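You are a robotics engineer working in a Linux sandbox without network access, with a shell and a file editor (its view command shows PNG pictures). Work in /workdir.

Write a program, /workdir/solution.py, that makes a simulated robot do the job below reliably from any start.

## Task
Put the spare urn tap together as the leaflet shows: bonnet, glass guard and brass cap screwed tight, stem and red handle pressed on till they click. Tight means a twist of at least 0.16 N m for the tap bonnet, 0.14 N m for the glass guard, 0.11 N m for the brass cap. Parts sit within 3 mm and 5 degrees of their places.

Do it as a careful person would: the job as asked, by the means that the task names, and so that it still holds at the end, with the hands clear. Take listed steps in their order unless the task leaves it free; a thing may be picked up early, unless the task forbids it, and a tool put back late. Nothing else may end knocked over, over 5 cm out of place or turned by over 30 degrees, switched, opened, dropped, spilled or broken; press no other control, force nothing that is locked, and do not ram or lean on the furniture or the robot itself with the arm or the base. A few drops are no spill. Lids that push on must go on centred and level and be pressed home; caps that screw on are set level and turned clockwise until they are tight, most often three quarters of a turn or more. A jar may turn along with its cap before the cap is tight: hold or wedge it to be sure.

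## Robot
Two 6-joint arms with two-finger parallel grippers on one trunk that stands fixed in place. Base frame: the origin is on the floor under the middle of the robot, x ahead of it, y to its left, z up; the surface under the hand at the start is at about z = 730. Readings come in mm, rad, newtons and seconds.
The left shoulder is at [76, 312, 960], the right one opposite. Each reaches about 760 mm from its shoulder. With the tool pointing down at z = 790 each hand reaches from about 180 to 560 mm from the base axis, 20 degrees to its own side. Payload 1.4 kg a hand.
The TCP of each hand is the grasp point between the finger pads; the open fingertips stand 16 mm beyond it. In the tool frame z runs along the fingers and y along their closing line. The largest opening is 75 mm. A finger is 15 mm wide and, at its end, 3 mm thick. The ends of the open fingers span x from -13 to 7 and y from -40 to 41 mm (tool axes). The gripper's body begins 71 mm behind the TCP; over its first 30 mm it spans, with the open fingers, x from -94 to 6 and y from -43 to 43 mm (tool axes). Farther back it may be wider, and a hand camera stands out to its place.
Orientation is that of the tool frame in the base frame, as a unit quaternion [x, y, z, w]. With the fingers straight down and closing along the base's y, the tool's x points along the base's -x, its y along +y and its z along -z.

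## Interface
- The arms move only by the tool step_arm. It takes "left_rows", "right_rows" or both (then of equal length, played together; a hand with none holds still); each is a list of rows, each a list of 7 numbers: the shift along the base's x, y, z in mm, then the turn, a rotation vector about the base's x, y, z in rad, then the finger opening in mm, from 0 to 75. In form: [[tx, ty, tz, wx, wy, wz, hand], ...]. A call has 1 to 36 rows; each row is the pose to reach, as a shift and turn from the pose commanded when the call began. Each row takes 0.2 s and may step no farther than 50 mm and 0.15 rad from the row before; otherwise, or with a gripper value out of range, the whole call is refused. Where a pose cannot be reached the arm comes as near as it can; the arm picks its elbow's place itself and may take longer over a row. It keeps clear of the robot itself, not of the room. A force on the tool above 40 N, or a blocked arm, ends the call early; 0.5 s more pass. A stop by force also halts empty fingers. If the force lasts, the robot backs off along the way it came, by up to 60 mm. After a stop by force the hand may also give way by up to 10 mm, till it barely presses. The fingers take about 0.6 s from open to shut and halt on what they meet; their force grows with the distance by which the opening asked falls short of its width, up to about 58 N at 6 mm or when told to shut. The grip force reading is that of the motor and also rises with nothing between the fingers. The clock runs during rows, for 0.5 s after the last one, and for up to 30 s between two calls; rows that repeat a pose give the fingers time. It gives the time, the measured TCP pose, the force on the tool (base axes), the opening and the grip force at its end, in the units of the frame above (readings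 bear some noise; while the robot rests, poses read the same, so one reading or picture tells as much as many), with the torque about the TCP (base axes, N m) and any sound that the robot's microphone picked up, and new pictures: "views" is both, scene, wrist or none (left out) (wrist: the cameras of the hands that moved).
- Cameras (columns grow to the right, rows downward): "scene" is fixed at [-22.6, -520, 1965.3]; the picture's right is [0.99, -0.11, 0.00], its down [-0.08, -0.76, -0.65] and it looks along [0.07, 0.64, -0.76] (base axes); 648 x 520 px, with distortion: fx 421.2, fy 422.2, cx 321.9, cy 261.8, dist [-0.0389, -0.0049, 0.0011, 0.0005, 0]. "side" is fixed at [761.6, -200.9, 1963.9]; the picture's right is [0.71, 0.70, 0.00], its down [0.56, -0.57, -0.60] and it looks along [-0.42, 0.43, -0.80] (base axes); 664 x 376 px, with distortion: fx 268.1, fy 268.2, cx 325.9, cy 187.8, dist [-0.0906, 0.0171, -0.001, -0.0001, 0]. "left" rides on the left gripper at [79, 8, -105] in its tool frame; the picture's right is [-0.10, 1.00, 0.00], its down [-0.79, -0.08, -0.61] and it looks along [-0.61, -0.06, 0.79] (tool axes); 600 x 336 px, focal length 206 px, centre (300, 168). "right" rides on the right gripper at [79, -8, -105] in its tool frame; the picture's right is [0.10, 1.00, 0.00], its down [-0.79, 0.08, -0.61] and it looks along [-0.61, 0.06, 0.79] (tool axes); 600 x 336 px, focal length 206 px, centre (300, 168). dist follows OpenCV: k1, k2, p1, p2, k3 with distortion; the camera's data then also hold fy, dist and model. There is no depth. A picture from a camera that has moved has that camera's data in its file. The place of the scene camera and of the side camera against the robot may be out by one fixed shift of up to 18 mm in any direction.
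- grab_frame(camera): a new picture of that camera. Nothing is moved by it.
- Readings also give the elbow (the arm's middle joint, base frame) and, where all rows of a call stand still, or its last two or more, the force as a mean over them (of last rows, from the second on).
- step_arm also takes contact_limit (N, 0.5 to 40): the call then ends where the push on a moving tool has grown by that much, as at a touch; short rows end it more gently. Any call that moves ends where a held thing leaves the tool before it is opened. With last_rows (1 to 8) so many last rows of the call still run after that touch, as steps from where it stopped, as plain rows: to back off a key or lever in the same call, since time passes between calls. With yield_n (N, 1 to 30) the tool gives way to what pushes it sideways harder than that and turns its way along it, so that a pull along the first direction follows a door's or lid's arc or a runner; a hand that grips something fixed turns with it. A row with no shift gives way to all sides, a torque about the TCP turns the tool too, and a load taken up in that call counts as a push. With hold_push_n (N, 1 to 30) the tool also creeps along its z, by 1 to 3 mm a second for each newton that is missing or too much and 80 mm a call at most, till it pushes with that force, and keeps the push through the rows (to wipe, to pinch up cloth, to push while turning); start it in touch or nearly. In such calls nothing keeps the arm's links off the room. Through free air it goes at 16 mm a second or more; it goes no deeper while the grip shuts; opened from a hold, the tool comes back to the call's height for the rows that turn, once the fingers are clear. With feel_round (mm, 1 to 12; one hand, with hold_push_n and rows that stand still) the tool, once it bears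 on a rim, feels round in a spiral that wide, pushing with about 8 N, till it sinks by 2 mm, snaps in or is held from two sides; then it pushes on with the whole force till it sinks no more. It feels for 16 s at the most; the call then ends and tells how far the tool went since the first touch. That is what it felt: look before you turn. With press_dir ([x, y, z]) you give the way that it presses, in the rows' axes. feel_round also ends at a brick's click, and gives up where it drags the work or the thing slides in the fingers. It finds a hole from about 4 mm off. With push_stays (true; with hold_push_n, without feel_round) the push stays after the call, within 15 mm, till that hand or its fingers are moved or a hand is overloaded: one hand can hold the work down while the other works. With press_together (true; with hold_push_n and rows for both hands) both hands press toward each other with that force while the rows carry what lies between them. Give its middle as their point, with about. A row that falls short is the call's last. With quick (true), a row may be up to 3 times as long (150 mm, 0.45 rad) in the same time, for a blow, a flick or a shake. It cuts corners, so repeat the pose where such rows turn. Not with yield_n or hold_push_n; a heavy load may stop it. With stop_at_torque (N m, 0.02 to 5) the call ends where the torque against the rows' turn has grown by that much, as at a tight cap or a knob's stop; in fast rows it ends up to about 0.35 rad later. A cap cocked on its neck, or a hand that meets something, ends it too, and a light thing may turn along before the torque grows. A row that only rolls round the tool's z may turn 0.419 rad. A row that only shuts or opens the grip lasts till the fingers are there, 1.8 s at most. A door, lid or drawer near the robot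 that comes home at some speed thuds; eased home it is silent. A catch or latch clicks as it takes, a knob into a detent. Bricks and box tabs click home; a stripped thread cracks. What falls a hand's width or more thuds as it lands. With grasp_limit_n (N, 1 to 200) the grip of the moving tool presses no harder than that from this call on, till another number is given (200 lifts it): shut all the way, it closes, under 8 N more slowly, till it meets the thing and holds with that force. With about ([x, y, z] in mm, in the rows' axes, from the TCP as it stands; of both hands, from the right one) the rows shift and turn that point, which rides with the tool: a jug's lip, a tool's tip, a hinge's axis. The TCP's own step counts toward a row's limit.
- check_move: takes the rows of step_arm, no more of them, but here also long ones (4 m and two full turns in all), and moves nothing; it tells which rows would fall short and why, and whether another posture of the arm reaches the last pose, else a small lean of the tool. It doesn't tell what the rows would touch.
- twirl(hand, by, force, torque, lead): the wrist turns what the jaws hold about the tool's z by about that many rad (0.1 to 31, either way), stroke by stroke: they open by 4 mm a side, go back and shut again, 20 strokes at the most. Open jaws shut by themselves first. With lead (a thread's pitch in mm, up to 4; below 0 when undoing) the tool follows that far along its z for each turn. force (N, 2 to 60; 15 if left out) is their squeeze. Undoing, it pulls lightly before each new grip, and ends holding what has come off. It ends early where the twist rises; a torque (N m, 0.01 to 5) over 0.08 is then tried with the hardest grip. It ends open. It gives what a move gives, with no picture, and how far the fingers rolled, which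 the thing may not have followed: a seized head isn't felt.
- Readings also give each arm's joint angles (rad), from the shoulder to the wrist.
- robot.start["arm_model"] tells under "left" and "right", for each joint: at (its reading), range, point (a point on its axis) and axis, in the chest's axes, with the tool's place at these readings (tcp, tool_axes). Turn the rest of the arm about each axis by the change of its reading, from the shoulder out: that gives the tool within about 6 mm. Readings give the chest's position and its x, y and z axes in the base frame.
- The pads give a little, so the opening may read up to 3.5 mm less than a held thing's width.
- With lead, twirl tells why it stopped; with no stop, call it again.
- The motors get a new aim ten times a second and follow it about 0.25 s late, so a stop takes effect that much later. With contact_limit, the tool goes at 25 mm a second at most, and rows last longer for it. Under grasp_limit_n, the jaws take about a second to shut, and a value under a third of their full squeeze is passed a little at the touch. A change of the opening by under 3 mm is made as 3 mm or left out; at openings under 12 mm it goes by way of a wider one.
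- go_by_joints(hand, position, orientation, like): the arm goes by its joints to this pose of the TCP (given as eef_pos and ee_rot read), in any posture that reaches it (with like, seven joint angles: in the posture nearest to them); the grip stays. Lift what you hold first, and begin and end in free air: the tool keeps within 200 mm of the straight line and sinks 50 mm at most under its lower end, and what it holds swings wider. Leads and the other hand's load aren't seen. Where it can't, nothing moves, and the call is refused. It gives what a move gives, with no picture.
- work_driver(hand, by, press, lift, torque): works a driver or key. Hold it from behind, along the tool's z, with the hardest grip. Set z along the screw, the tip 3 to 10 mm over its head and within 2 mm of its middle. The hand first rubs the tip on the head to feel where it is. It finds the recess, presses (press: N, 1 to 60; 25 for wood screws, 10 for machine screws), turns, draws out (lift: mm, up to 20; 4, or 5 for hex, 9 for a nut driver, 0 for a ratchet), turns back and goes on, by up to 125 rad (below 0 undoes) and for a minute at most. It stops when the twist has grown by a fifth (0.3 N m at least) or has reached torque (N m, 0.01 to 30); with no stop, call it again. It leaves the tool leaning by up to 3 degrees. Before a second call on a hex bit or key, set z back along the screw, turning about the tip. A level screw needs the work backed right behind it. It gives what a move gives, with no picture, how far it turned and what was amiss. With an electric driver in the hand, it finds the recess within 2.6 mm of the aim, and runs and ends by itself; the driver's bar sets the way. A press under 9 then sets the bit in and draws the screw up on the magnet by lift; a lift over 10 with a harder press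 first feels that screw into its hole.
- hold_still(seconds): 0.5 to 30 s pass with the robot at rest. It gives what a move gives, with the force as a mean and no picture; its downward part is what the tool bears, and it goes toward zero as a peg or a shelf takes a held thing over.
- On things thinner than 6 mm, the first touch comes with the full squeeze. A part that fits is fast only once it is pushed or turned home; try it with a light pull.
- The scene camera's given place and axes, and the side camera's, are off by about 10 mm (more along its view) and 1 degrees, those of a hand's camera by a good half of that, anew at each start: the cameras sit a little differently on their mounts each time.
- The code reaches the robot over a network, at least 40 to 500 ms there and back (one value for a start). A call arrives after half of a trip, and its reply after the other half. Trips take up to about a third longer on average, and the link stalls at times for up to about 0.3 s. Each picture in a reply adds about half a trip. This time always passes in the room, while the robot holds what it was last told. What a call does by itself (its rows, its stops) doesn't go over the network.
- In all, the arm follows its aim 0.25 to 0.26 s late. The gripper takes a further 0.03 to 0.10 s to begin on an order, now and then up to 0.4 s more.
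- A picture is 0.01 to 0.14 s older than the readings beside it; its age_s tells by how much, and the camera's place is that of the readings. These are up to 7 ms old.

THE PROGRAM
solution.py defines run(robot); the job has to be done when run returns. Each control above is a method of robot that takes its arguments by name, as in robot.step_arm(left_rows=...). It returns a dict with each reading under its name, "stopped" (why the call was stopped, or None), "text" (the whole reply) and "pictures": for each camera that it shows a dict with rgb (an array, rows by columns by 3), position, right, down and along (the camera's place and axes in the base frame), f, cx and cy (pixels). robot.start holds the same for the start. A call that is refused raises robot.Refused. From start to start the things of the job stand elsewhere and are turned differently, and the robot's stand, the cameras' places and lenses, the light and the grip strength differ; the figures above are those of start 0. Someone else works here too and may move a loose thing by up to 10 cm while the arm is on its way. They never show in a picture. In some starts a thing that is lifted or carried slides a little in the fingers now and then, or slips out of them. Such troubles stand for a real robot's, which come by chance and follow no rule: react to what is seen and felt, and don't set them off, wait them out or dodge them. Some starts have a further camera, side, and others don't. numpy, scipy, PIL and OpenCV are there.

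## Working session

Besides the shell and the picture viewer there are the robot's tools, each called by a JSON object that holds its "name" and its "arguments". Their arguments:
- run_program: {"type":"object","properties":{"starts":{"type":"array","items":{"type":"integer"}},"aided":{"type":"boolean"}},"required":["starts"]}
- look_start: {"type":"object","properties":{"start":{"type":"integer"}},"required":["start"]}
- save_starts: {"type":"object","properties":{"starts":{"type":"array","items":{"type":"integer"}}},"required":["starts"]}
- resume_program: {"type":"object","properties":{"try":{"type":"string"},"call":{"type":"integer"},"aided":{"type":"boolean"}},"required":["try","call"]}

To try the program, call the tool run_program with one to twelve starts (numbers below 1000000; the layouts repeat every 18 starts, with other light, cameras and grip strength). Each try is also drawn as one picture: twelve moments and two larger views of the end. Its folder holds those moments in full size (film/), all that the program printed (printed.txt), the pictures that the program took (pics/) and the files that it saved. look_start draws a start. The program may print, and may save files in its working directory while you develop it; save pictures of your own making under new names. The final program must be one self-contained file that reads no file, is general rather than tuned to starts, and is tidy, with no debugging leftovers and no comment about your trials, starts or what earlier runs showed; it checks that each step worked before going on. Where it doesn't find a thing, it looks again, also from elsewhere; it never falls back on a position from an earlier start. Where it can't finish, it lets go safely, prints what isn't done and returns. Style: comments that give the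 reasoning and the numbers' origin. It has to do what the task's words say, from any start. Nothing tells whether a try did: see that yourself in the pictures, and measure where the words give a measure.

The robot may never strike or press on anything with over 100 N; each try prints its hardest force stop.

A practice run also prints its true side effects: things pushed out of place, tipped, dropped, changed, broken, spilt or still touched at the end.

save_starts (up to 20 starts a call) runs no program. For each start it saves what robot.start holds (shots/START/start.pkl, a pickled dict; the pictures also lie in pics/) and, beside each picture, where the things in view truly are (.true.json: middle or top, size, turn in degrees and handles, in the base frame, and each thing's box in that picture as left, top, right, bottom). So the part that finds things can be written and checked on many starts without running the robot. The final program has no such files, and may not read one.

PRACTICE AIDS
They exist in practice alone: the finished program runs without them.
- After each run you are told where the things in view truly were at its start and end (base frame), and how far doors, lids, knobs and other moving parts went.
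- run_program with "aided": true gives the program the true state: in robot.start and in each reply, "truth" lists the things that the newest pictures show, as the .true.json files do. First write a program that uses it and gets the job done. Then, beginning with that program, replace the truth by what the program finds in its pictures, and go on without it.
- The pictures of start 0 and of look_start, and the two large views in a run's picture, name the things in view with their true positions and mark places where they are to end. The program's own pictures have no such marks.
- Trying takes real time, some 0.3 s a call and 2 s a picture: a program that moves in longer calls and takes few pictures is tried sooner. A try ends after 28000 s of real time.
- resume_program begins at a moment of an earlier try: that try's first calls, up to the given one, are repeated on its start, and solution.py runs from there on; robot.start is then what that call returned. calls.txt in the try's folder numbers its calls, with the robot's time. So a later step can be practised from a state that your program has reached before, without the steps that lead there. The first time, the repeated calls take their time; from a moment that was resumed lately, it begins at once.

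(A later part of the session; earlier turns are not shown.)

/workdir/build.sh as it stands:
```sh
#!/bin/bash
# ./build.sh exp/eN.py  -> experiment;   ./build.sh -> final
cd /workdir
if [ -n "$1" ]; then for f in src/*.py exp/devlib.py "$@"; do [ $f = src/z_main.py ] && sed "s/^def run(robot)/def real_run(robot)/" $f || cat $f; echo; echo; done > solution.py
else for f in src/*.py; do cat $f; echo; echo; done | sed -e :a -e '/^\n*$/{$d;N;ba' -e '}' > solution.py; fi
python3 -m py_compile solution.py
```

```bash
cd /workdir && ./build.sh && cat src/a_geom.py src/b_shapes.py
```

```text
"""Puts the spare urn tap together, in the order of its leaflet.

The arms' readings are too far off for fits of half a millimetre, so all is steered by the hand
cameras: the known shapes of stand, boards and parts are fitted to the edges in the pictures, and a
Kalman filter estimates their poses together with the errors of the arms. Each part is found,
taken (by way of the table if it has to be turned), lowered onto its neck while the other hand's
camera watches from the side, and then pressed till it clicks or turned till it is tight.
"""
import os

os.environ.setdefault("OMP_NUM_THREADS", "1")  # the arrays are small; threads only slow them

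from contextlib import suppress
from copy import copy
from functools import cached_property, lru_cache
from itertools import islice, product, takewhile

import cv2
import numpy as np
from scipy.linalg import block_diag
from scipy.spatial import ConvexHull
from scipy.spatial.transform import Rotation

# ----------------------------------------------------------------------------------------------
# Geometry. Lengths are in mm. A pose is a 4x4 matrix; a twist is a shift and a rotation vector
# in base axes, about the origin of the pose that it moves.
# ----------------------------------------------------------------------------------------------
DEG = np.pi / 180
X, Y, Z = np.eye(3)
norm = np.linalg.norm


def unit(v):
    return v / max(norm(v), 1e-12)


def turn(vector):
    return cv2.Rodrigues(np.asarray(vector, float))[0]


def turn_of(matrix):
    return Rotation.from_matrix(matrix[:3, :3]).as_rotvec()


def angle(a, b):
    return np.arctan2(norm(np.cross(a, b)), np.dot(a, b))


def wrap(a, period=2 * np.pi):
    return (a + period / 2) % period - period / 2


def heading(v):
    return np.arctan2(v[1], v[0])


def swing(a, b):
    """The shortest rotation that takes direction a to direction b."""
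    axis = np.cross(a, b)
    if norm(axis) < 1e-9:
        axis = np.cross(a, X if abs(a[0]) < 0.9 else Y)
    return turn(unit(axis) * angle(a, b))


def pose(place=(0, 0, 0), axes=np.eye(3)):
    T = np.eye(4)
    T[:3, :3], T[:3, 3] = axes, place
    return T


FLIP = pose(axes=turn(np.pi * X))


def inv(T):
    return pose(-T[:3, :3].T @ T[:3, 3], T[:3, :3].T)


def carry(T, points):
    return np.asarray(points, float) @ T[:3, :3].T + T[:3, 3]


def moved(T, twist):
    return pose(T[:3, 3] + twist[:3], turn(twist[3:]) @ T[:3, :3])


def shifted(T, shift):
    return pose(T[:3, 3] + shift, T[:3, :3])


def turned_about(T, point, rotation):
    return pose(point + rotation @ (T[:3, 3] - point), rotation @ T[:3, :3])


def twist_to(A, B):
    """The twist that takes pose A to pose B."""
    return np.r_[B[:3, 3] - A[:3, 3], turn_of(B[:3, :3] @ A[:3, :3].T)]


def lever(offset):
    """Restates a twist about a point that lies at offset from its present one."""
    M = np.eye(6)
    M[:3, 3:] = np.cross(np.eye(3), offset).T
    return M


def spread(shift, rotation, axes=np.eye(3)):
    """Six twists, as columns: one standard deviation (mm, degrees) along and about the axes."""
    return np.kron(np.eye(2), axes) * np.r_[np.ones(3) * shift, np.ones(3) * rotation * DEG]


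def box(xs, ys, zs):
    return np.array([(x, y, z) for x in xs for y in ys for z in zs], float)


def lathe(profile, at=(0, 0), sides=28):
    """Corners of a convex turned solid, from (height, radius) pairs."""
    a = np.arange(sides) * 2 * np.pi / sides
    grow = 2 / (1 + np.cos(np.pi / sides))  # the polygon straddles the circle
    return np.vstack([np.c_[at[0] + r * grow * np.cos(a), at[1] + r * grow * np.sin(a), 0 * a + z]
                      for z, r in profile])


class Shape:
    """A thing's form as a union of convex solids, each given as (material, corners).

    mouths are the rims of holes in its ends, as (z, radius)."""

    def __init__(self, solids, mouths=()):
        self.solids, self.mouths = solids, mouths
        self.materials = sorted({material for material, _ in solids})
        self.corners = np.vstack([corners for _, corners in solids])
        self.radius = norm(self.corners, axis=1).max()
        planes, ends, faces, kinds, owners = [], [], [], [], []
        for number, (material, corners) in enumerate(solids):
            hull = ConvexHull(corners)
            planes.append(np.unique(hull.equations.round(5), axis=0))
            for k in range(3):
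                first, second = hull.equations[:, :3], hull.equations[hull.neighbors[:, k], :3]
                real = (hull.neighbors[:, k] > np.arange(len(first))) & (
                    (first * second).sum(1) < 1 - 1e-7)
                ends.append(corners[np.delete(hull.simplices, k, axis=1)[real]])
                faces.append(np.stack([first[real], second[real]], 1))
                kinds += [self.materials.index(material)] * real.sum()
                owners += [number] * real.sum()
        self.planes = np.vstack(planes).astype(np.float32)
        self.first_plane = np.cumsum([0] + [len(p) for p in planes[:-1]])
        faces = np.vstack(faces)
        sharp = (faces[:, 0] * faces[:, 1]).sum(1) < np.cos(55 * DEG)
        for z, radius in mouths:
            ring = lathe([(z, radius)])
            ends.append(np.stack([ring, np.roll(ring, 1, 0)], 1))
            faces = np.vstack([faces, np.tile(np.sign(z) * Z, (len(ring), 2, 1))])
            sharp = np.r_[sharp, np.ones(len(ring), bool)]
            kinds += kinds[-1:] * len(ring)
            owners += [owners[-1] + 1] * len(ring)
        self.ends, self.faces, self.sharp = np.vstack(ends), faces, sharp
        self.kinds, self.owners = np.array(kinds), np.array(owners)

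    def first_hit(self, eye, points):
        """How far along the way from the eye to each point the shape is met (1: at the point)."""
        gap = -(self.planes[:, :3] @ eye.astype(np.float32) + self.planes[:, 3])
        rate = self.planes[:, :3] @ (points - eye).astype(np.float32).T
        reach = gap[:, None] / np.where(rate == 0, np.float32(1e-9), rate)
        enter = np.maximum.reduceat(np.where(rate < 0, reach, 0), self.first_plane)
        leave = np.minimum.reduceat(np.where(rate < 0, np.inf, reach), self.first_plane)
        return np.where(enter < leave, enter, np.inf).min(0)

    def distance(self, points):
        """A lower bound of each point's distance from the shape; negative inside it."""
        height = self.planes[:, :3] @ points.astype(np.float32).T + self.planes[:, 3:]
        return np.maximum.reduceat(height, self.first_plane).min(0)

    @cached_property
    def hull(self):
        return self.corners[ConvexHull(self.corners).vertices]

    @cached_property
    def skin(self):
        """Points on the shape's surface, about 4 mm apart."""
        points = []
        for _, corners in self.solids:
            for a, b, c in corners[ConvexHull(corners).simplices]:
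                steps = int(max(norm(b - a), norm(c - a), norm(c - b)) / 3) + 2
                u, v = np.mgrid[0:1:steps * 1j, 0:1:steps * 1j].reshape(2, -1, 1)
                points.append((a + u * (b - a) + v * (c - a))[(u + v)[:, 0] < 1.001])
        points = np.vstack(points)
        return points[np.unique((points / 4).round(), axis=0, return_index=True)[1]]
# ----------------------------------------------------------------------------------------------
# The shapes of the gripper and of the things of the job, measured in hand camera pictures
# ----------------------------------------------------------------------------------------------
TABLE = 730.0

# Sections of a finger, tip first: z, front x, back x, and the y beyond half the opening of its
# front inner, front outer and back edge.
FINGER = [(16, 4.4, -5.9, 0.1, 2.7, 0.1), (11, 4.6, -11.4, 0.3, 3.6, 0.0),
          (-11.2, 5.3, -30.6, 0.9, 7.0, 0.8), (-22, 5.6, -40.2, 2.0, 11.1, 1.5),
          (-40, 6.2, -55.6, 4.0, 18.0, 2.4), (-53.6, 6.7, -78, 5.5, 23.0, 3.8),
          (-62.3, 6.9, -92, 6.0, 23.1, 6.0)]


def finger_solids(opening):
    solids = []
    for side in (1, -1):
        sections = [np.array([(x, side * (opening / 2 + y), z) for x, y in
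                              ((front, inner), (front, outer), (back, rear), (back, rear + 1.2))])
                    for z, front, back, inner, outer, rear in FINGER]
        solids += [("finger", np.vstack(pair)) for pair in zip(sections, sections[1:])]
    carriage = box((-10, 6.5), (opening / 2 - 34.5, opening / 2 + 22), (-69.3, -63.6))
    return solids + [("finger", carriage)]


PALM = ("finger", box((-94, 10), (-62, 62), (-101, -69)))


@lru_cache(maxsize=32)
def gripper(opening):
    """What a hand's own camera sees of it."""
    return Shape(finger_solids(opening) + [PALM])


@lru_cache(maxsize=32)
def bulk(opening):
    """All of a hand that could touch something: fingers, body, wrist motors and camera. What is
    far from the fingertips is some 8 mm oversize, as its place is less sure."""
    return Shape(finger_solids(opening) + [
        ("finger", box((-102, 14), (-52, 52), (-108, -58))),
        ("finger", box((-12, 12), (-opening / 2 - 28, opening / 2 + 28), (-100, -58))),
        ("finger", lathe([(-215, 44), (-101, 44)], (-44, 0), sides=8)),
        ("finger", box((0, 79), (-14, 14), (-125, -95))),
        ("finger", box((57, 101), (-30, 30), (-130, -92)))])


def along_y(corners, height):
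    return corners[:, [0, 2, 1]] + height * Z


# The stand's origin is on the table under the middle of its plate; its wall is toward +y.
TAP_NECK = np.array([0, -34.9, 87.3])
GLASS_NECK = np.array([0, 19.2, 91.4])
STAND = Shape([
    ("green", box((-69.8, 69.8), (-60.7, 60.7), (0.8, 14.2))),
    ("green", box((-29.4, 29.4), (45.6, 52.6), (13, 78.6))),
    ("brass", along_y(lathe([(38.2, 13.5), (60, 13.5)], sides=16), 57.3)),
    ("chrome", along_y(lathe([(-35, 8.7), (67.1, 8.7)], sides=16), 57.3)),
    ("chrome", lathe([(49.3, 13.6), (76, 13.6)], TAP_NECK)),
    ("chrome", lathe([(75, 12.7), (87.2, 12.7)], TAP_NECK)),
    ("chrome", lathe([(71, 15.2), (81, 15.2)], GLASS_NECK)),
    ("chrome", lathe([(80, 11.4), (91.3, 11.4)], GLASS_NECK))])
BOARD_TOP = 8.0
BOARD = ("blue", box((-99.8, 99.8), (-79.8, 79.8), (0.2, BOARD_TOP - 0.2)))
TUBE_CUP = np.array([-45, -40, BOARD_TOP])


def peg(x, y, radius, top):
    return "blue", lathe([(BOARD_TOP - 1, radius), (top, radius)], (x, y), sides=12)


BOARDS = [Shape([BOARD, peg(-55, 40, 9, 20), peg(0, -5, 3.7, 14), peg(55, 40, 3.7, 14)]),
          Shape([BOARD, peg(*TUBE_CUP[:2], 10.5, 28)])]
# The leaflet leans back by 20 degrees; its origin is the middle of its foot.
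LEAFLET = Shape([("white", np.vstack([box((0, 96), (-215, 215), (0,)),
                                      box((96,), (-215, 215), (265,))]))])


def rounded(x, y, low, high, r):
    ball = [r * unit(np.array(way)) for way in product((-1, 0, 1), repeat=3) if any(way)]
    return (box((r - x, x - r), (r - y, y - r), (low + r, high - r))[:, None] + ball).reshape(-1, 3)


# Each part's origin is at its middle, and its z points up once it is fitted.
PARTS = {
    "seat": Shape([("white", lathe([(-14.1, 6.2), (-9.7, 10.5), (14.1, 10.5)]))], [(14.1, 4.3)]),
    "stem": Shape([("black", lathe([(-28.1, 3.8), (28.1, 3.8)], sides=16)),
                   ("black", lathe([(-10.9, 7.65), (-7.6, 7.65)]))]),
    "spring": Shape([("chrome", lathe([(-7.9, 6.5), (7.9, 6.5)]))]),
    "bonnet": Shape([("black", lathe([(-19.9, 17.6), (-0.5, 17.6), (4.8, 12.8)])),
                     ("black", lathe([(4, 12.55), (17.7, 11.8), (19.9, 10)]))],
                    [(19.9, 4.5), (-19.9, 13.5)]),
    "handle": Shape([("red", lathe([(-27.9, 7.75), (-11, 7.75)])),
                     ("red", rounded(8.7, 4.8, -11.3, 27.9, 3.5))], [(-27.9, 4.2)]),
    "bush": Shape([("orange", lathe([(-6.8, 9.6), (6.8, 9.8)]))], [(6.8, 7), (-6.8, 3.7)]),
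    "tube": Shape([("glass", lathe([(-45, 6.5), (45, 6.5)]))]),
    "guard": Shape([("chrome", lathe([(-48.3, 15.5), (-34.5, 15.5), (-31, 12.5)])),
                    ("chrome", lathe([(-32, 12.5), (38, 12.5), (48.3, 12)]))]),
    "cap": Shape([("brass", lathe([(-8, 15.7), (5.8, 15.7), (8, 14.7)]))], [(-8, 12.5)])}
```

```bash
cd /workdir && cat src/c_vision.py src/d_kinematics.py
```

```text
# ----------------------------------------------------------------------------------------------
# Pictures, and the fitting of known shapes to the edges in them
# ----------------------------------------------------------------------------------------------
def ramp(value, low, high):
    return np.clip((value - low) / (high - low), 0, 1)


def sample(image, uv):
    uv = uv.astype(np.float32)
    return cv2.remap(image, uv[..., 0], uv[..., 1], cv2.INTER_LINEAR,
                     borderMode=cv2.BORDER_REPLICATE)


class View:
    """One picture of a hand's camera, with the pose that it was taken from."""

    def __init__(self, picture, T):
        self.T, self.f = T, picture["f"]
        self.centre = np.array([picture["cx"], picture["cy"]]) - 0.5
        rgb = np.asarray(picture["rgb"], np.float32)
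        self.size = np.array(rgb.shape[1::-1])
        self.image = cv2.GaussianBlur(rgb, (0, 0), 0.6) / self.grey_of(rgb)
        self.screens = []  # (shape, pose) of what may hide things in this picture
        self.maps = {}

    @staticmethod
    def grey_of(rgb):
        """The colour of the grey table, which shows this camera's cast and brightness."""
        pixels = cv2.blur(rgb, (5, 5))[2::4, 2::4].reshape(-1, 3) + 1
        pixels = pixels[pixels.max(1) < 1.45 * pixels.min(1)]
        light = pixels.sum(1)
        bright = pixels[light >= np.percentile(light, 60)]
        return np.median(bright, 0).astype(np.float32)

    def project(self, points):
        local = (points - self.T[:3, 3]) @ self.T[:3, :3]
        return self.centre + self.f * local[..., :2] / np.maximum(local[..., 2:], 1)

    def ray(self, uv):
        flat = (np.asarray(uv, float) - self.centre) / self.f
        return np.concatenate([flat, np.ones_like(flat[..., :1])], -1) @ self.T[:3, :3].T

    def within(self, uv, margin):
        return ((uv >= margin) & (uv <= self.size - 1 - margin)).all(-1)

    def overlap(self, shape, T, other, place):
        """Whether two shapes' bounding balls meet as seen from here."""
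        a, b = T[:3, 3] - self.T[:3, 3], place[:3, 3] - self.T[:3, 3]
        sines = np.array([shape.radius / norm(a), other.radius / norm(b)])
        return sines.max() > 0.95 or angle(a, b) < np.arcsin(sines).sum()

    def open_to(self, points, but=None):
        """Whether each point is in the picture and behind none of the screens."""
        eye = self.T[:3, 3]
        clear = self.within(self.project(points), 2) & ((points - eye) @ self.T[:3, 2] > 20)
        for screen, place in self.screens:
            if clear.any() and screen is not but:
                back = inv(place)
                clear[clear] = screen.first_hit(carry(back, eye), carry(back, points[clear])) > 1
        return clear

    @cached_property
    def tones(self):
        """Per pixel: brightness (the lit table is 1), warmth log(r/b) and greenness."""
        r, g, b = cv2.split(cv2.GaussianBlur(self.image, (0, 0), 0.5) + 0.06)
        return (r + g + b) / 3 - 0.06, np.log(r / b), np.log(g * g / (r * b)) / 2

    @cached_property
    def on_board(self):
        """1 where a board lies behind the pixel."""
        mask = np.zeros(self.image.shape[:2], np.uint8)
        for shape, T in self.screens:
            if shape in BOARDS:
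                corners = carry(T, shape.solids[0][1])
                if ((corners - self.T[:3, 3]) @ self.T[:3, 2]).min() > 10:
                    outline = cv2.convexHull((16 * self.project(corners)).astype(np.int32))
                    cv2.fillConvexPoly(mask, outline, 1, shift=4)
        return cv2.erode(mask, None, iterations=2).astype(np.float32)

    @cached_property
    def against_table(self):
        """Per pixel: how much brighter (as a share) and warmer it is than the table around."""
        light, warm, green = self.tones
        table = (light > 0.4) & (abs(warm) < 0.15) & (abs(green) < 0.04) & (self.on_board == 0)
        table = cv2.erode(table.astype(np.float32), None, iterations=2)
        share = cv2.blur(table, (71, 71)) + 0.01
        level = (cv2.blur(table * light, (71, 71)) + 0.01) / share
        return light / level - 1, cv2.GaussianBlur(warm, (0, 0), 1) - cv2.blur(
            table * warm, (71, 71)) / share

    def likeness(self, material):
        """For each pixel, from 0 to 1, how well its colour suits the material."""
        if material not in self.maps:
            self.maps = dict(list(self.maps.items())[-3:])  # each takes a megabyte
            self.maps[material] = self.rate(material, *self.tones).astype(np.float32)
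        return self.maps[material]

    def rate(self, material, light, warm, green):
        """The limits lie between the tones of each material and those of table and boards."""
        neutral = ramp(-abs(warm), -0.6, -0.3)
        if material == "blue":
            return ramp(-warm, 0.3, 0.6)
        if material == "green":
            return (ramp(-light, -1.0, -0.8) * ramp(-abs(warm), -0.4, -0.25)
                    * ramp(green, 0.018, 0.06))
        if material == "finger":
            return ramp(-light, -0.7, -0.25) * neutral
        if material == "black":
            return ramp(-light, -0.6, -0.2) * neutral * ramp(-green, -0.07, -0.02)
        if material == "white":  # a little brighter and creamier than the table
            lift, tint = self.against_table
            return ramp(light, 0.3, 0.5) * ramp(-abs(warm), -0.4, -0.15) * np.maximum(
                self.on_board, ramp(tint + lift / 5, 0.015, 0.06))
        if material == "brass":
            return ramp(warm, 0.15, 0.7) * ramp(green, 0.0, 0.1)
        if material == "red":
            return ramp(warm, 0.1, 0.6) * ramp(-green, 0.02, 0.12)
        if material == "orange":
            return ramp(warm, 0.1, 0.7) * ramp(-green, -0.02, 0.04)
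        if material == "glass":
            return (ramp(light, 0.45, 0.7) * ramp(green, 0.025, 0.07) * ramp(warm, -0.7, -0.4)
                    * ramp(-warm, -0.15, 0))
        # Chrome is less blue than a board, and bluer or more streaky than the table.
        steep = norm(np.dstack([cv2.Sobel(self.image, cv2.CV_32F, 1 - k, k, scale=1 / 8)
                                for k in (0, 1)]), axis=2)
        streaks = cv2.morphologyEx(steep, cv2.MORPH_CLOSE, np.ones((5, 5)))
        streaks = ramp(cv2.erode(streaks, None, iterations=2), 0.015, 0.05)
        return ramp(warm, -0.7, -0.4) * ramp(-warm, -0.4, -0.2) * ramp(-abs(green), -0.1, -0.05) * (
            np.maximum.reduce([self.on_board, streaks, ramp(-self.against_table[1], 0.04, 0.11)]))


class Edges:
    """Points along those edges of a shape at pose T that a view can see."""

    def __init__(self, shape, T, view, most=260, creases=True):
        eye = carry(inv(T), view.T[:3, 3])
        front = np.einsum("ejk,ek->ej", shape.faces, eye - shape.ends[:, 0]) > 0
        rim = front[:, 0] != front[:, 1]
        ahead = (carry(inv(view.T) @ T, shape.ends)[..., 2] > 15).all(1)
        chosen = np.flatnonzero(ahead & (rim | (front[:, 0] & shape.sharp & creases)))
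        ends = view.project(carry(T, shape.ends[chosen]))
        run = ends[:, 1] - ends[:, 0]
        length = norm(run, axis=1) + 1e-9
        total = np.cumsum(length)
        self.step = max(1.5, length.sum() / most)
        marks = np.arange(self.step / 2, length.sum() - 1e-6, self.step)
        k = np.searchsorted(total, marks)
        edge = chosen[k]
        back = ((total[k] - marks) / length[k])[:, None]
        points = shape.ends[edge, 1] * (1 - back) + shape.ends[edge, 0] * back
        out = np.cross(shape.ends[edge, 1] - shape.ends[edge, 0], points - eye)
        out *= (np.sign((out * shape.faces[edge].sum(1)).sum(1) + 1e-9)
                / (norm(out, axis=1) + 1e-9))[:, None]
        hit = shape.first_hit(eye, points + 0.3 * out)
        depth = norm(points - eye, axis=1)
        outer = np.isinf(hit)
        # Where two solids merely abut, their end faces give no edge in the picture.
        buried = shape.distance(points + 0.2 * shape.faces[edge, 0] - 0.1 * shape.faces[edge, 1]
                                ) < 0
        buried |= shape.distance(points + 0.2 * shape.faces[edge, 1] - 0.1 * shape.faces[edge, 0]
                                 ) < 0
        keep = ((1 - hit) * depth < 1.5) & ~buried & (outer | creases)
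        self.outline = (keep & outer).sum() * self.step
        world, out = carry(T, points), out @ T[:3, :3].T
        uv = view.project(world)
        keep &= view.within(uv, 3)
        for screen, place in view.screens:
            if screen is not shape and keep.any() and view.overlap(shape, T, screen, place):
                back = inv(place)
                for side in (-2.5, 2.5):  # pixels: an edge needs a little room on both sides
                    beside = world[keep] + out[keep] * (side * depth[keep, None] / view.f)
                    keep[keep] = screen.first_hit(carry(back, view.T[:3, 3]),
                                                  carry(back, beside)) > 1
        self.points, self.uv, self.outer = world[keep], uv[keep], outer[keep]
        self.kinds, self.owners = shape.kinds[edge[keep]], shape.owners[edge[keep]]
        normal = out[keep] @ view.T[:3, :2]
        self.normals = normal / (norm(normal, axis=1, keepdims=True) + 1e-9)
        self.shape, self.view = shape, view

    def measure(self, reach):
        """Offset (px, outward) and strength (0 to 1) of the best picture edge near each point."""
        view, half = self.view, int(2 * reach) + 5
        offsets = np.arange(-half, half + 1) / 2
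        line = self.uv[:, None] + offsets[:, None] * self.normals[:, None]
        along = self.normals[:, None, ::-1] * [1, -1]
        colour = sum(sample(view.image, line + s * along) for s in (-1, 0, 1)) / 3
        steep = norm(colour[:, 2:] - colour[:, :-2], axis=2)
        like = np.zeros(line.shape[:2])
        least = np.zeros((len(line), 1))
        for kind in np.unique(self.kinds):
            material, these = self.shape.materials[kind], self.kinds == kind
            like[these] = sample(view.likeness(material), line[these])
            least[these] = 0.5 if material in ("chrome", "white", "glass") else 0.04
        inside, outside = like[:, :-8], like[:, 8:]
        before, mid, after = steep[:, 2:-4], steep[:, 3:-3], steep[:, 4:-2]
        suits = np.where(self.outer[:, None], least + (1 - least) * ramp(inside - outside, 0, 0.35),
                         0.6 * np.maximum(inside, outside))
        strength = suits * mid ** 2 / (mid ** 2 + 0.07 ** 2) * ((mid >= before) & (mid > after))
        merit = strength * mid ** 0.3 * np.exp(-0.5 * (offsets[4:-4] / (0.7 * reach)) ** 2)
        at = np.arange(len(line)), merit.argmax(1)
        bend = np.minimum(before[at] - 2 * mid[at] + after[at], -1e-9)
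        return (offsets[4:-4][at[1]] + np.clip((before[at] - after[at]) / bend / 4, -0.3, 0.3),
                strength[at])

    def slopes(self, origin):
        """How each point's offset changes with a twist of the shape about origin."""
        view = self.view
        local = (self.points - view.T[:3, 3]) @ view.T[:3, :3]
        rate = np.c_[self.normals, -(self.normals * local[:, :2]).sum(1) / local[:, 2]]
        rate = (rate * view.f / local[:, 2:]) @ view.T[:3, :3].T
        return np.c_[rate, np.cross(self.points - origin, rate)]


def all_round(normals, shares):
    """The mean of shares along an outline, made low if some direction has none: a stripe on
    something else suits two sides of a part, but not its ends."""
    if not len(normals):
        return 0.0
    slack = 0.04 * len(normals) * np.eye(2)
    return np.sqrt(np.linalg.det(normals.T @ (normals * shares[:, None]) + shares.mean() * slack)
                   / np.linalg.det(normals.T @ normals + slack))


class Fit:
    """The pose of a shape that best explains the edges in some views.

    prior and doubt (columns of twists) say where it is expected. reaches are the distances in
    pixels over which edges are sought, round by round. Each view may be off the others by play
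    (mm). The results are T; poses, the same as each view has it; support, the share of the
    visible outline that lies on picture edges; seen, the visible share of the outline; and
    information, the inverse covariance that the pictures alone give."""

    def __init__(self, shape, views, prior, doubt, start=None, reaches=(5, 3, 2, 1.5, 1.5),
                 most=260, play=0.0):
        self.T = prior if start is None else start
        self.support, self.seen, self.good = 0.0, 0.0, False
        stiffness = np.linalg.inv(doubt @ doubt.T + np.diag([1e-4] * 3 + [1e-8] * 3))
        give = spread(play, play / 4) ** 2
        slips = np.zeros((len(views), 6))
        for reach in reaches:
            trust, found, visible, whole = min(1, (2 / reach) ** 2), 0.0, 1e-9, 1e-9
            H, g = np.zeros((len(views), 6, 6)), np.zeros((len(views), 6))
            for k, view in enumerate(views):
                T = moved(self.T, slips[k])
                edges = Edges(shape, T, view, most, creases=reach <= 3)
                whole += edges.outline
                if len(edges.uv) < 6:
                    continue
                offset, strength = edges.measure(reach)
                J = edges.slopes(T[:3, 3])
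                # Edge errors are about 0.4 px and hang together over some 6 px of outline.
                weight = trust * strength * min(1, edges.step / 6) / 0.4 ** 2
                weight /= (1 + (offset / (0.6 * reach)) ** 2) ** 2
                own = J.T @ (J * weight[:, None])
                damp = np.linalg.inv(np.eye(6) + own @ give)
                H[k], g[k] = damp @ own, damp @ (J.T @ (weight * offset) + own @ slips[k])
                shares = strength * np.exp(-0.5 * offset ** 2)
                length = edges.outer.sum() * edges.step
                found += length * all_round(edges.normals[edges.outer], shares[edges.outer])
                visible += length
            step = np.linalg.solve(H.sum(0) + stiffness,
                                   g.sum(0) + stiffness @ twist_to(self.T, prior))
            self.T, slips = moved(self.T, step), (g - H @ step) @ give
            self.support, self.seen = found / visible, visible / whole
            self.information, self.pull = H.sum(0), (g - H @ step).sum(0)
        self.poses = {view: moved(self.T, slip) for view, slip in zip(views, slips)}


def misfits(shape, poses, view):
    """How badly a shaded drawing of the shape at each pose matches the picture (a logarithm).

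    Outlines alone hardly tell a part's two ends apart; holes, steps and chamfers do. The colour
    is taken to depend smoothly on the surface's direction, and is fitted for each pose."""
    outlines = [view.project(carry(T, shape.hull)) for T in poses]
    low = np.maximum(np.vstack(outlines).min(0) - 6, 0).astype(int)
    high = np.minimum(np.vstack(outlines).max(0) + 7, view.size).astype(int)
    if (high - low).min() < 16:
        return np.zeros(len(poses))
    width, height = high - low
    uv = np.mgrid[0:height:0.5, 0:width:0.5][::-1].reshape(2, -1).T + low - 0.25
    eye, rays = view.T[:3, 3], view.ray(uv)
    drawings = []
    for T in poses:
        origin, ways = carry(inv(T), eye), rays @ T[:3, :3]
        depth = shape.first_hit(origin, origin + ways)
        hit = np.isfinite(depth)
        points = origin + depth[hit, None] * ways[hit]
        normal = np.stack([shape.distance(points + 0.3 * way) - shape.distance(points - 0.3 * way)
                           for way in np.eye(3)], 1) / 0.6
        hole = sum((abs(points[:, 2:] - z) < 0.05) * (norm(points[:, :2], axis=1)[:, None] < radius)
                   for z, radius in shape.mouths) + 0 * points[:, :1]
        terms = np.zeros((len(uv), 13), np.float32)
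        terms[hit] = np.c_[0 * hole + 1, (1 - hole) * np.c_[
            normal, normal * normal[:, [1, 2, 0]], normal ** 2], hole, hole * points[:, :2] / 5]
        drawings.append(np.dstack([cv2.GaussianBlur(term.reshape(height, 2, width, 2).mean((1, 3)),
                                                    (0, 0), 0.9) for term in terms.T]))
    picture = view.image[low[1]:high[1], low[0]:high[0]]
    zone = np.max([drawing[..., 0] for drawing in drawings], axis=0) > 0.03
    behind = cv2.inpaint(np.clip(picture * 150, 0, 255).astype(np.uint8), zone.astype(np.uint8), 3,
                         cv2.INPAINT_NS) / 150
    rows, columns = np.nonzero(zone)
    near = norm(poses[0][:3, 3] - eye) - shape.radius / 2
    rays = view.ray(np.c_[columns, rows] + low)
    zone[zone] = view.open_to(eye + rays * near / norm(rays, axis=1)[:, None], shape)
    errors = []
    for T, drawing in zip(poses, drawings):
        terms, weight = drawing[zone], np.ones((zone.sum(), 1))
        colours = picture[zone] - (1 - terms[:, :1]) * behind[zone]
        for _ in range(3):  # highlights count for less
            shades = np.linalg.solve(terms.T @ (weight * terms) + 1e-3 * np.eye(13),
                                     terms.T @ (weight * colours))
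            error = np.hypot(norm(terms @ shades - colours, axis=1), 0.03)
            weight = 0.03 / error[:, None]
        errors.append(np.log(error.sum() + 1))
        # A true hole that faces the camera shows a quarter of its rim or more as an edge.
        edges = Edges(shape, T, view)
        rim = edges.owners >= len(shape.solids)
        if rim.sum() > 5:
            offset, strength = edges.measure(1.5)
            shown = (strength * np.exp(-0.5 * (offset / 0.8) ** 2))[rim].mean()
            errors[-1] += 6 * (T[:3, 2] @ unit(T[:3, 3] - eye)) ** 2 * (0.25 - shown)
    return np.array(errors)


def hole_misfit(shape, T, view):
    """Evidence against a pose of the white seat from the end that faces the camera. Its hole is
    darker than the rim by a quarter or more; its closed end is no darker in the middle."""
    (z, radius), toward = shape.mouths[0], T[:3, 2] @ unit(view.T[:3, 3] - T[:3, 3])
    centres = box(range(-2, 3), range(-2, 3), np.sign(toward) * z + np.array([-1.5, 0, 1.5]))
    middle, rim = (sample(view.tones[0], view.project(carry(T, centres[:, None] + lathe(
        [(0, r)], sides=8)))) + 0.01 for r in (0.4 * radius, radius + 2.3))
    darker = np.log(np.sort(rim)[:, 1] / middle.mean(1)).max()
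    shown = view.open_to(carry(T, centres[::6]), shape).all() * ramp(abs(toward), 0.2, 0.5)
    return 5 * np.clip(0.12 - darker, -0.2, 0.2) * np.sign(toward) * shown
# ----------------------------------------------------------------------------------------------
# Kinematics. The numbers are those of robot.start["arm_model"], with the joints counted about
# +z, +y, +y, +y, +z and +x of the arm stretched out ahead.
# ----------------------------------------------------------------------------------------------
UPPER_ARM, FOREARM = np.array([0, 0, 264.0]), np.array([245.0, 0, 60])
SHOULDER_OUT, WRIST_LINK, WRIST_TO_TCP = 20.0, 74.0, np.array([44, 0, 166.25])
TOOL_AT_REST = np.array([[0, 0, 1.0], [0, 1, 0], [-1, 0, 0]])
JOINT_LOW = np.array([-2.5, -1.53, 0.03, -1.535, -1.535, -2.059])
JOINT_HIGH = np.array([2.5, 2.059, 3.05, 1.535, 1.535, 2.059])
JOINT_STIFFNESS = 1e3 * np.array([330, 330, 330, 13.5, 13.5, 11])  # N mm per rad, from pushing
ECCENTRIC = np.array([0.45, 0.45, 0.45, 0.15, 0.15, 0.15])  # degrees, once per turn of a joint


def facing(azimuth, tilt=0.0, roll=0.0):
    """Tool axes: fingers down, raised by tilt toward azimuth, with the camera under them."""
    return turn(azimuth * Z) @ turn(-tilt * Y) @ np.diag([-1.0, 1, -1]) @ turn(roll * Z)


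class Chain:
    """The joints of one arm, from its shoulder at base."""

    def __init__(self, base):
        self.base = base
        # The readings are truest with the tool pointing down ahead of the shoulder.
        self.usual = self.joint_twists(self.solve(pose(base + [400, 0, -130], facing(0))))[0]
        self.usual[3:] = 0

    def forward(self, q):
        """The tool's pose, and a point on and the direction of each joint's axis."""
        links = (SHOULDER_OUT * X, UPPER_ARM, FOREARM, WRIST_LINK * X, 0 * X, 0 * X)
        R, p, points, axes = np.eye(3), self.base, [], []
        for value, axis, link in zip(q - [0, 0, np.pi / 2, 0, 0, 0], (Z, Y, Y, Y, Z, X), links):
            points.append(p)
            axes.append(R @ axis)
            R = R @ turn(value * axis)
            p = p + R @ link
        R = R @ TOOL_AT_REST
        return pose(p + R @ WRIST_TO_TCP, R), np.array(points), np.array(axes)

    def solve(self, T, strict=True):
        """Joint angles for one tool pose or a stack of them. Where that is out of reach they are
        NaN, or if not strict, those with the wrist drawn in till the elbow bends by 18 degrees."""
        wrist = T[..., :3, 3] - T[..., :3, :3] @ WRIST_TO_TCP - self.base
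        swivel = np.arctan2(wrist[..., 1], wrist[..., 0])
        c, s = np.cos(swivel)[..., None], np.sin(swivel)[..., None]
        R = T[..., :3, :3] @ TOOL_AT_REST.T
        out, side, up = c * R[..., 0, :] + s * R[..., 1, :], c * R[..., 1, :] - s * R[..., 0, :], \
            R[..., 2, :]
        pitch = np.arctan2(-up[..., 0], out[..., 0])
        yaw, roll = np.arcsin(np.clip(side[..., 0], -1, 1)), np.arctan2(-side[..., 2], side[..., 1])
        r = np.hypot(wrist[..., 0], wrist[..., 1]) - SHOULDER_OUT - WRIST_LINK * np.cos(pitch)
        z = wrist[..., 2] + WRIST_LINK * np.sin(pitch)
        a, b = norm(UPPER_ARM), norm(FOREARM)
        cosine = (r * r + z * z - a * a - b * b) / (2 * a * b)
        bend = np.arccos(np.where(abs(cosine) < 1, cosine, np.nan) if strict
                         else np.clip(cosine, -1, 0.95))
        shoulder = np.arctan2(r, z) - np.arctan2(b * np.sin(bend), a + b * np.cos(bend))
        elbow = bend + np.arctan2(FOREARM[2], FOREARM[0])
        return np.stack([swivel, shoulder, elbow, pitch - shoulder - elbow + np.pi / 2, yaw, roll],
                        -1)

    @staticmethod
    def room(q):
        """The least angle left to a joint's end, or to an elbow too straight to steer by."""
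        low = np.maximum(JOINT_LOW, [-9, -9, 0.55, -9, -1.3, -9])
        high = np.minimum(JOINT_HIGH, [9, 9, 2.8, 9, 1.3, 9])
        return np.nan_to_num(np.minimum(q - low, high - q).min(-1), nan=-1.0)

    def joint_twists(self, q):
        """The tool's twist for one degree at each joint, and the hand's weight on each joint."""
        T, points, axes = self.forward(q)
        weight_at = points[4] + 50 * T[:3, 2]
        load = (np.cross(weight_at - points, -Z) * axes).sum(1) / [1, 400, 400, 100, 100, 100]
        return np.c_[np.cross(axes, T[:3, 3] - points), axes].T * DEG, load

    def pressing(self, T, point, force):
        """The order that makes the tool, at rest at T, press down on a point with this force."""
        q = self.solve(T, strict=False)
        _, points, axes = self.forward(q)
        torques = (np.cross(point - points, -force * Z) * axes).sum(1)
        return self.forward(q + torques / JOINT_STIFFNESS)[0]

    def leverage(self, T, point):
        """The lever (mm) that a vertical push on a point has on the wrist's joints."""
        _, points, axes = self.forward(self.solve(T, strict=False))
        return norm((np.cross(point - points, Z) * axes).sum(1)[3:])

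    def error_twists(self, T):
        """The ways in which the true tool may be off its reading T, as columns of twists.

        Each column is one standard deviation (mm, degrees) of what the cameras measure on arms
        of this kind."""
        q = self.solve(T, strict=False)
        joints, load = self.joint_twists(q)
        return np.c_[
            joints * [0.1, 0.1, 0.1, 1, 1, 1],  # a joint's zero is off
            (joints - self.usual) * [0.05, 0.3, 0.3, 2.4, 0.7, 0.8],  # ditto, but the TCP is true
            (joints * load)[:, 1:5] * [0.8, 0.4, 0.3, 0.9],  # sag under the hand's weight
            (joints * np.tanh(10 * load))[:, 3:5] * [1.1, 0.3],  # play, taken up by that weight
            joints * np.sin(q) * ECCENTRIC, joints * np.cos(q) * ECCENTRIC,
            spread(1.2, 0.3, T[:3, :3]),  # the gripper's seat on the wrist
            lever(T[:3, 3] - self.base) @ spread([0.5, 0.5, 3], 0.7)]  # the arm's, at the table
```

```bash
cd /workdir && cat src/e_world.py src/f_arm.py
```

```text
# ----------------------------------------------------------------------------------------------
# What is known about the bench. The readings of the arms are off by up to 20 mm and 6 degrees,
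# so one Kalman filter estimates those errors together with the poses of all things.
# ----------------------------------------------------------------------------------------------
class World:
    """The filter's state: the errors of the arms, and a small twist on each thing's pose."""

    def __init__(self):
        self.mean, self.cov = np.zeros(0), np.zeros((0, 0))
        self.things = []

    def claim(self, count):
        """Room in the state for more unknowns, each with a deviation of 1."""
        first = len(self.mean)
        self.mean = np.r_[self.mean, np.zeros(count)]
        self.cov = block_diag(self.cov, np.eye(count))
        return slice(first, first + count)

    def fade(self, slot, kept, doubt):
        """Keeps only a share of what is known of six unknowns, and adds new doubt to them."""
        self.mean[slot] *= kept
        self.cov[slot] *= kept
        self.cov[:, slot] *= kept
        self.cov[slot, slot] += doubt @ doubt.T

    @staticmethod
    def between(thing, other):
        """How the twist of a thing against another depends on the state."""
        return thing.slopes - lever(thing.T[:3, 3] - other.T[:3, 3]) @ other.slopes

    def doubt(self, thing, other):
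        J = self.between(thing, other)
        values, vectors = np.linalg.eigh(J @ self.cov @ J.T)
        return vectors * np.sqrt(np.maximum(values, 0))

    def fit(self, thing, view, start=None):
        """Fits a thing in a view, seeking as widely as its doubt asks for."""
        doubt = self.doubt(thing, view.camera)
        wander = np.hypot(norm(doubt[:3].T @ view.T[:3, :2], 2),
                          norm(doubt[3:], 2) * thing.shape.radius)
        pixels = 2.5 * wander * view.f / norm(thing.place - view.T[:3, 3])
        reaches = [r for r in (24, 17, 12, 9, 7, 5, 4) if r < pixels] + [3, 2, 1.5, 1.5]
        return Fit(thing.shape, [view], thing.T, doubt, start, reaches)

    def learn(self, thing, camera, fit, own=False):
        """Takes a fit into the state."""
        sight = thing.T[:3, 3] - camera.T[:3, 3]
        far, shape = norm(sight), thing.shape
        # Edges lie some 0.2 px off with light and blur. That tells most on the distance, which
        # comes from the size in the picture (f is 206 px).
        slim = np.ptp(shape.corners[:, 0]) / 2
        across, along = far / 800, far * far / 1000 / slim
        if own:  # what a hand's own camera sees in the hand is off in the same way every time
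            along *= 4
        floor = spread([across, across, along], 0.08 + np.array([along / 2, along / 2, across])
                       / shape.radius / DEG, swing(Z, sight))
        damp = np.linalg.inv(np.eye(6) + fit.information @ floor @ floor.T)
        H = damp @ fit.information
        pull = damp @ (fit.pull + fit.information @ twist_to(thing.T, fit.T))
        J = self.between(thing, camera)
        shared = self.cov @ J.T
        gain = shared @ np.linalg.inv(np.eye(6) + H @ J @ shared)
        self.mean += gain @ pull
        self.cov -= gain @ H @ shared.T
        self.cov = (self.cov + self.cov.T) / 2
        for each in self.things:
            each.local = moved(each.local, self.mean[each.slot])
            self.mean[each.slot] = 0


class Thing:
    """Something with an estimated pose T. It rides on its holder, or else stays in the room."""

    def __init__(self, world, name, shape):
        self.world, self.name, self.shape = world, name, shape
        self.slot = world.claim(6)
        self.holder, self.local, self.known = None, np.eye(4), False
        self.leads, self.missed = [], []  # other places where it may be, and where it wasn't
        world.things.append(self)

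    @property
    def T(self):
        return self.local if self.holder is None else self.holder.T @ self.local

    @property
    def place(self):
        return self.T[:3, 3]

    @property
    def own_axes(self):
        """Turns a twist in the holder's axes into one in the base's."""
        return np.eye(6) if self.holder is None else np.kron(np.eye(2), self.holder.T[:3, :3])

    @property
    def slopes(self):
        J = np.zeros((6, len(self.world.mean)))
        if self.holder is not None:
            J = lever(self.place - self.holder.place) @ self.holder.slopes
        J[:, self.slot] += self.own_axes
        return J

    def put(self, T, doubt, holder=None):
        """Forgets where it was."""
        self.holder, self.known = holder, True
        self.local = T if holder is None else inv(holder.T) @ T
        self.world.fade(self.slot, 0, self.own_axes.T @ doubt)

    def loosen(self, doubt):
        """It may have moved by so much."""
        self.world.fade(self.slot, 1, self.own_axes.T @ doubt)

    def mark(self, other):
        """Stays where another thing is now, and shares its doubt."""
        J, cov = other.slopes, self.world.cov
        self.local, rows = other.T, J @ cov
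        cov[self.slot], cov[:, self.slot] = rows, rows.T
        cov[self.slot, self.slot] = rows @ J.T
# ----------------------------------------------------------------------------------------------
# An arm: where its tool truly is, and how to bring it somewhere
# ----------------------------------------------------------------------------------------------
TOUCH = 3.2  # N upward; the joints' friction makes up to 2.5 N of that reading


class Trouble(Exception):
    """A step did not work."""


class Blocked(Trouble):
    """An arm could not get somewhere."""


def off_beam(corners):
    """The gap to the beam that bears the shoulders; its front edge is at x = 165, z = 890."""
    return np.maximum(corners[..., 0] - 165, corners[..., 2] - 890).min(-1)


def read_pose(reply, side):
    return pose(reply[side + "_eef_pos"], Rotation.from_quat(reply[side + "_ee_rot"]).as_matrix())


def camera_pose(picture):
    axes = np.array([picture["right"], picture["down"], picture["along"]]).T
    return pose(picture["position"], Rotation.from_matrix(axes).as_matrix())


def line(A, B, step=25, swing_step=0.1):
    """Poses along the straight way from A to B, without A."""
    twist = twist_to(A, B)
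    count = int(max(norm(twist[:3]) / step, norm(twist[3:]) / swing_step) + 0.999) or 1
    return [moved(A, twist * k / count) for k in range(1, count + 1)]


class Arm:
    """aim is the pose last ordered, reading the one that the robot tells, and T the true one."""

    UNEVEN = spread(0.8, 0.15)  # what the error model leaves over, from posture to posture

    def __init__(self, bench, side):
        self.bench, self.world, self.side = bench, bench.world, side
        start = bench.robot.start
        self.sign = 1 if side == "left" else -1
        first, second = start["arm_model"][side]["point"][:2]
        self.chain = Chain(np.array(start["chest position"]) + [first[0], first[1], second[2]])
        self.aim = self.reading = read_pose(start, side)
        self.home = pose([270, self.sign * 380, 930], facing(0))
        self.failures = []  # poses in which something went wrong, each with a cost of trying again
        self.model = self.world.claim(self.chain.error_twists(self.reading).shape[1])
        self.rest = self.world.claim(6)
        self.world.fade(self.rest, 0, self.UNEVEN)
        self.ordered = 75.0
        self.note(start)
        self.camera = Thing(self.world, "camera", None)
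        mount = self.T @ inv(self.reading) @ camera_pose(start["pictures"][side])
        self.camera.put(mount, spread([3.5, 3.5, 8], 0.35, mount[:3, :3]), self)

    def note(self, reply):
        reading = read_pose(reply, self.side)
        twist = twist_to(self.reading, reading)
        kept = np.exp(-norm(twist[:3]) / 80 - norm(twist[3:]) / (25 * DEG))
        self.world.fade(self.rest, kept, np.sqrt(1 - kept ** 2) * self.UNEVEN)
        self.reading, self.errors = reading, self.chain.error_twists(reading)
        self.opening = reply[self.side + "_opening"]
        self.force = np.array(reply[self.side + "_force"])
        self.torque = np.array(reply[self.side + "_torque"])

    @property
    def T(self):
        mean = self.world.mean
        return moved(self.reading, self.errors @ mean[self.model] + mean[self.rest])

    @property
    def place(self):
        return self.T[:3, 3]

    @property
    def slopes(self):
        J = np.zeros((6, len(self.world.mean)))
        J[:, self.model], J[:, self.rest] = self.errors, np.eye(6)
        return J

    @property
    def shape(self):
        return gripper(round(2 * self.opening) / 2)

    @property
    def load(self):
        """The parts in this hand."""
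        return [part for part in self.bench.parts.values() if part.holder is self]

    def error_at(self, reading):
        mean = self.world.mean
        return self.chain.error_twists(reading) @ mean[self.model] + mean[self.rest]

    def reading_at(self, T):
        """What the arm will read when its tool is truly at T."""
        reading = T
        for _ in range(3):
            reading = moved(T, -self.error_at(reading))
        return reading

    def room(self, T):
        return self.chain.room(self.chain.solve(self.reading_at(T)))

    def azimuth(self, point):
        return heading(point - self.chain.base)

    def play(self, aims, opening=None, **options):
        """Sends poses, in the terms of the readings, as rows. Returns the last reply."""
        self.ordered = self.ordered if opening is None else float(np.clip(opening, 0, 75))
        # 20 rows of 0.14 rad stay under half a turn, beyond which rotation vectors jump.
        while True:
            twists = [twist_to(self.aim, aim) for aim in aims[:36]]
            count = next((k for k, t in enumerate(twists) if norm(t[3:]) > 2), len(twists))
            rows = [[*map(float, twist), self.ordered] for twist in twists[:count]]
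            reply = self.bench.call("step_arm", **{self.side + "_rows": rows}, **options)
            self.aim, aims = aims[count - 1], aims[count:]
            reply["short"] = self.side + " hand out of reach" in reply["text"] and self.astray()
            if reply["stopped"] or reply["short"]:
                self.aim, aims = self.reading, []  # the robot takes back the rest of the order
            for arm in self.bench.arms:
                arm.check_load(arm is self and "left the tool" in (reply["stopped"] or ""))
            if not aims:
                return reply

    def check_load(self, felt):
        """Notices that a part has slipped out; even the stem keeps the fingers 6 mm apart."""
        for part in self.load:
            if felt or self.opening < 3:
                self.bench.lose(part)
                raise Trouble(f"the {part.name} slipped out of the hand")

    def astray(self):
        """Whether the tool is farther from its order than friction leaves it in free air."""
        lag = twist_to(self.aim, self.reading)
        return norm(lag[:3]) > 6 or norm(lag[3:]) > 2 * DEG

    def grip(self, opening, force=200):
        self.play([self.aim], opening, grasp_limit_n=force)

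    def sweep(self, A, B):
        """Poses from A to B with all joints turning evenly, without A."""
        first, last = self.chain.solve(np.array([A, B]), strict=False)
        for count in range(1, 200):
            way = [self.chain.forward(q)[0] for q in np.linspace(first, last, count + 1)]
            steps = np.array([twist_to(*pair) for pair in zip(way, way[1:])])
            if norm(steps[:, :3], axis=1).max() < 40 and norm(steps[:, 3:], axis=1).max() < 0.12:
                return way[1:-1] + [B]

    def slide(self, T, step=20, opening=None, **options):
        """Goes straight to the true pose T."""
        return self.play(line(self.aim, self.reading_at(T), step), opening, **options)

    def correct(self, T, **options):
        """Adds to the order what the tool lacks to be at the true pose T."""
        return self.play(line(self.aim, moved(self.aim, twist_to(self.T, T)), 5, 0.05), **options)

    def settle(self, T):
        """The joints stick and slip, so each small move ends some 0.7 mm beside its aim. Moves
        are made till one happens to end right over or under T."""
        for _ in range(8):
            error = twist_to(self.T, T)
            if norm(error[:2]) < 0.5 and norm(error[3:]) < 0.7 * DEG:
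                return
            self.correct(shifted(T, -0.5 * error[2] * Z))

    def glide(self, T, step=3.0, touch=TOUCH):
        """Goes straight to T in short moves, each of which makes up for the one before. Returns
        whether it got there, rather than touching something below on the way."""
        for point in line(self.T, T, step) + [T] * 2:
            if norm(self.place - T[:3, 3]) < 0.6:
                break
            if self.correct(point)["stopped"]:
                raise Trouble(f"the {self.side} arm was stopped")
            if self.force[2] > touch:
                return False
        return True

    def sink(self, T, step, push):
        """Goes straight down to T, unless that takes more than this push. Near a touch only the
        height is ordered: sideways orders would pile up, and then flick the tool aside."""
        touched = np.inf
        for _ in range(int((self.place[2] - T[2, 3]) / step) + 12):
            left = self.place[2] - T[2, 3]
            if left < 0.6 or self.force[2] > push:
                break
            if self.force[2] > TOUCH:
                touched = self.place[2]
            if self.place[2] > touched - 2:
                self.play([shifted(self.aim, -1.2 * Z)])
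            else:
                self.correct(shifted(T, max(0, left - step) * Z))
        return self.force[2] <= push

    def relax(self):
        """Stops pressing on what is below."""
        for _ in range(8):
            if self.force[2] < 2:
                return
            self.play([shifted(self.aim, 1.5 * Z)])

    def body(self, T):
        """Balls (x, y, z, radius) that cover the hand and the forearm."""
        joints = self.chain.forward(self.chain.solve(T, strict=False))[1]
        hand = [(-4, 0, 0, 30), (-25, 0, -40, 52), (-44, 0, -85, 62), (-44, 0, -150, 45),
                (75, 0, -110, 34), (30, 0, -110, 25)]
        return np.vstack([np.c_[carry(T, np.array(hand)[:, :3]), np.array(hand)[:, 3]],
                          np.c_[np.linspace(joints[2], joints[3], 5), [48] * 5]])

    def apart(self, T, bodies):
        """The least gap between this arm at T and the balls of the other."""
        mine = self.body(T)
        return (norm(mine[:, None, :3] - bodies[:, :3], axis=2) - mine[:, 3:] - bodies[:, 3]).min()

    @cached_property
    def parked(self):
        return self.body(self.home)

    def clearance(self, T, opening, things, load=(), floor=TABLE + 30, above=0):
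        """The least gap of the hand at T, and of its load, from things and from a floor that is
        high enough to spare parts whose place isn't known."""
        gap = np.inf
        for shape, place in [(bulk(round(opening)), T)] + [(p.shape, T @ p.local) for p in load]:
            corners = carry(place, shape.corners)
            gap = min(gap, corners[:, 2].min() - floor, off_beam(corners))
            low, high = corners.min(0) - 30, corners.max(0) + 30
            for thing in things:
                points = carry(thing.T, thing.shape.skin)
                points = points[((points > low) & (points < high)).all(1) & (points[:, 2] > above)]
                if len(points):
                    gap = min(gap, shape.distance(carry(inv(place), points)).min())
                    if not above:
                        gap = min(gap, thing.shape.distance(carry(inv(thing.T), corners)).min())
        return gap

    def route(self, goal, rise):
        """Orders that lead up, across and down to goal, bent where a joint would pass its end."""
        def allowed(P):
            q = self.chain.solve(P, strict=False)
            return self.chain.forward(np.clip(q, JOINT_LOW + 0.07, JOINT_HIGH - 0.07))[0]

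        level = min(self.aim[2, 3], goal[2, 3]) + rise
        A, B = (shifted(end, max(0, level - end[2, 3]) * Z) for end in (self.aim, goal))
        way = line(self.aim, A, 25) + self.sweep(allowed(A), allowed(B)) + line(B, goal, 25)
        return [allowed(P) for P in way[:-1]] + [goal]

    def free_route(self, T, opening):
        """The route to the true pose T that rises just high enough to touch nothing."""
        things, load, other = self.bench.obstacles(), self.load, self.bench.other(self)
        bodies, goal = other.body(other.T), self.reading_at(T)

        def gap(P):
            return min(self.clearance(P, opening, things, load), self.apart(P, bodies))

        ends = [(end[:3, 3], gap(end)) for end in (moved(self.aim, self.error_at(self.aim)), T)]
        best, way = -10, None
        for rise in (0, 30, 60, 100, 150, 200, 260):
            aims = self.route(goal, rise)
            poses = [moved(aim, self.error_at(aim)) for aim in aims]
            # 15 mm to spare are wanted, but near its ends the way can't have much more than they.
            spare = min(gap(P) - min(15, *(there - 1 + norm(P[:3, 3] - end) / 4
                                           for end, there in ends)) for P in poses)
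            if spare > best:
                best, way = spare, aims
            if spare > 0:
                break
        if way is None:
            raise Blocked(f"the {self.side} arm has no free way")
        return way

    def travel(self, T, opening=None):
        """Goes to the true pose T through free air; on from there, if a row falls short."""
        self.failures.append((T, 6))  # unless it gets there
        for _ in range(3):
            aims = [self.aim] + self.free_route(T, max(self.opening, opening or 0))
            reply = self.play(sum((line(*pair, 45, 0.14) for pair in zip(aims, aims[1:])), []),
                              opening)
            if reply["stopped"] or not reply["short"]:
                break
        if reply["stopped"] or reply["short"]:
            raise Blocked(f"the {self.side} arm was stopped on its way")
        self.failures.pop()
        if self.astray():  # after a stop, the order isn't known exactly
            self.aim = self.reading
```

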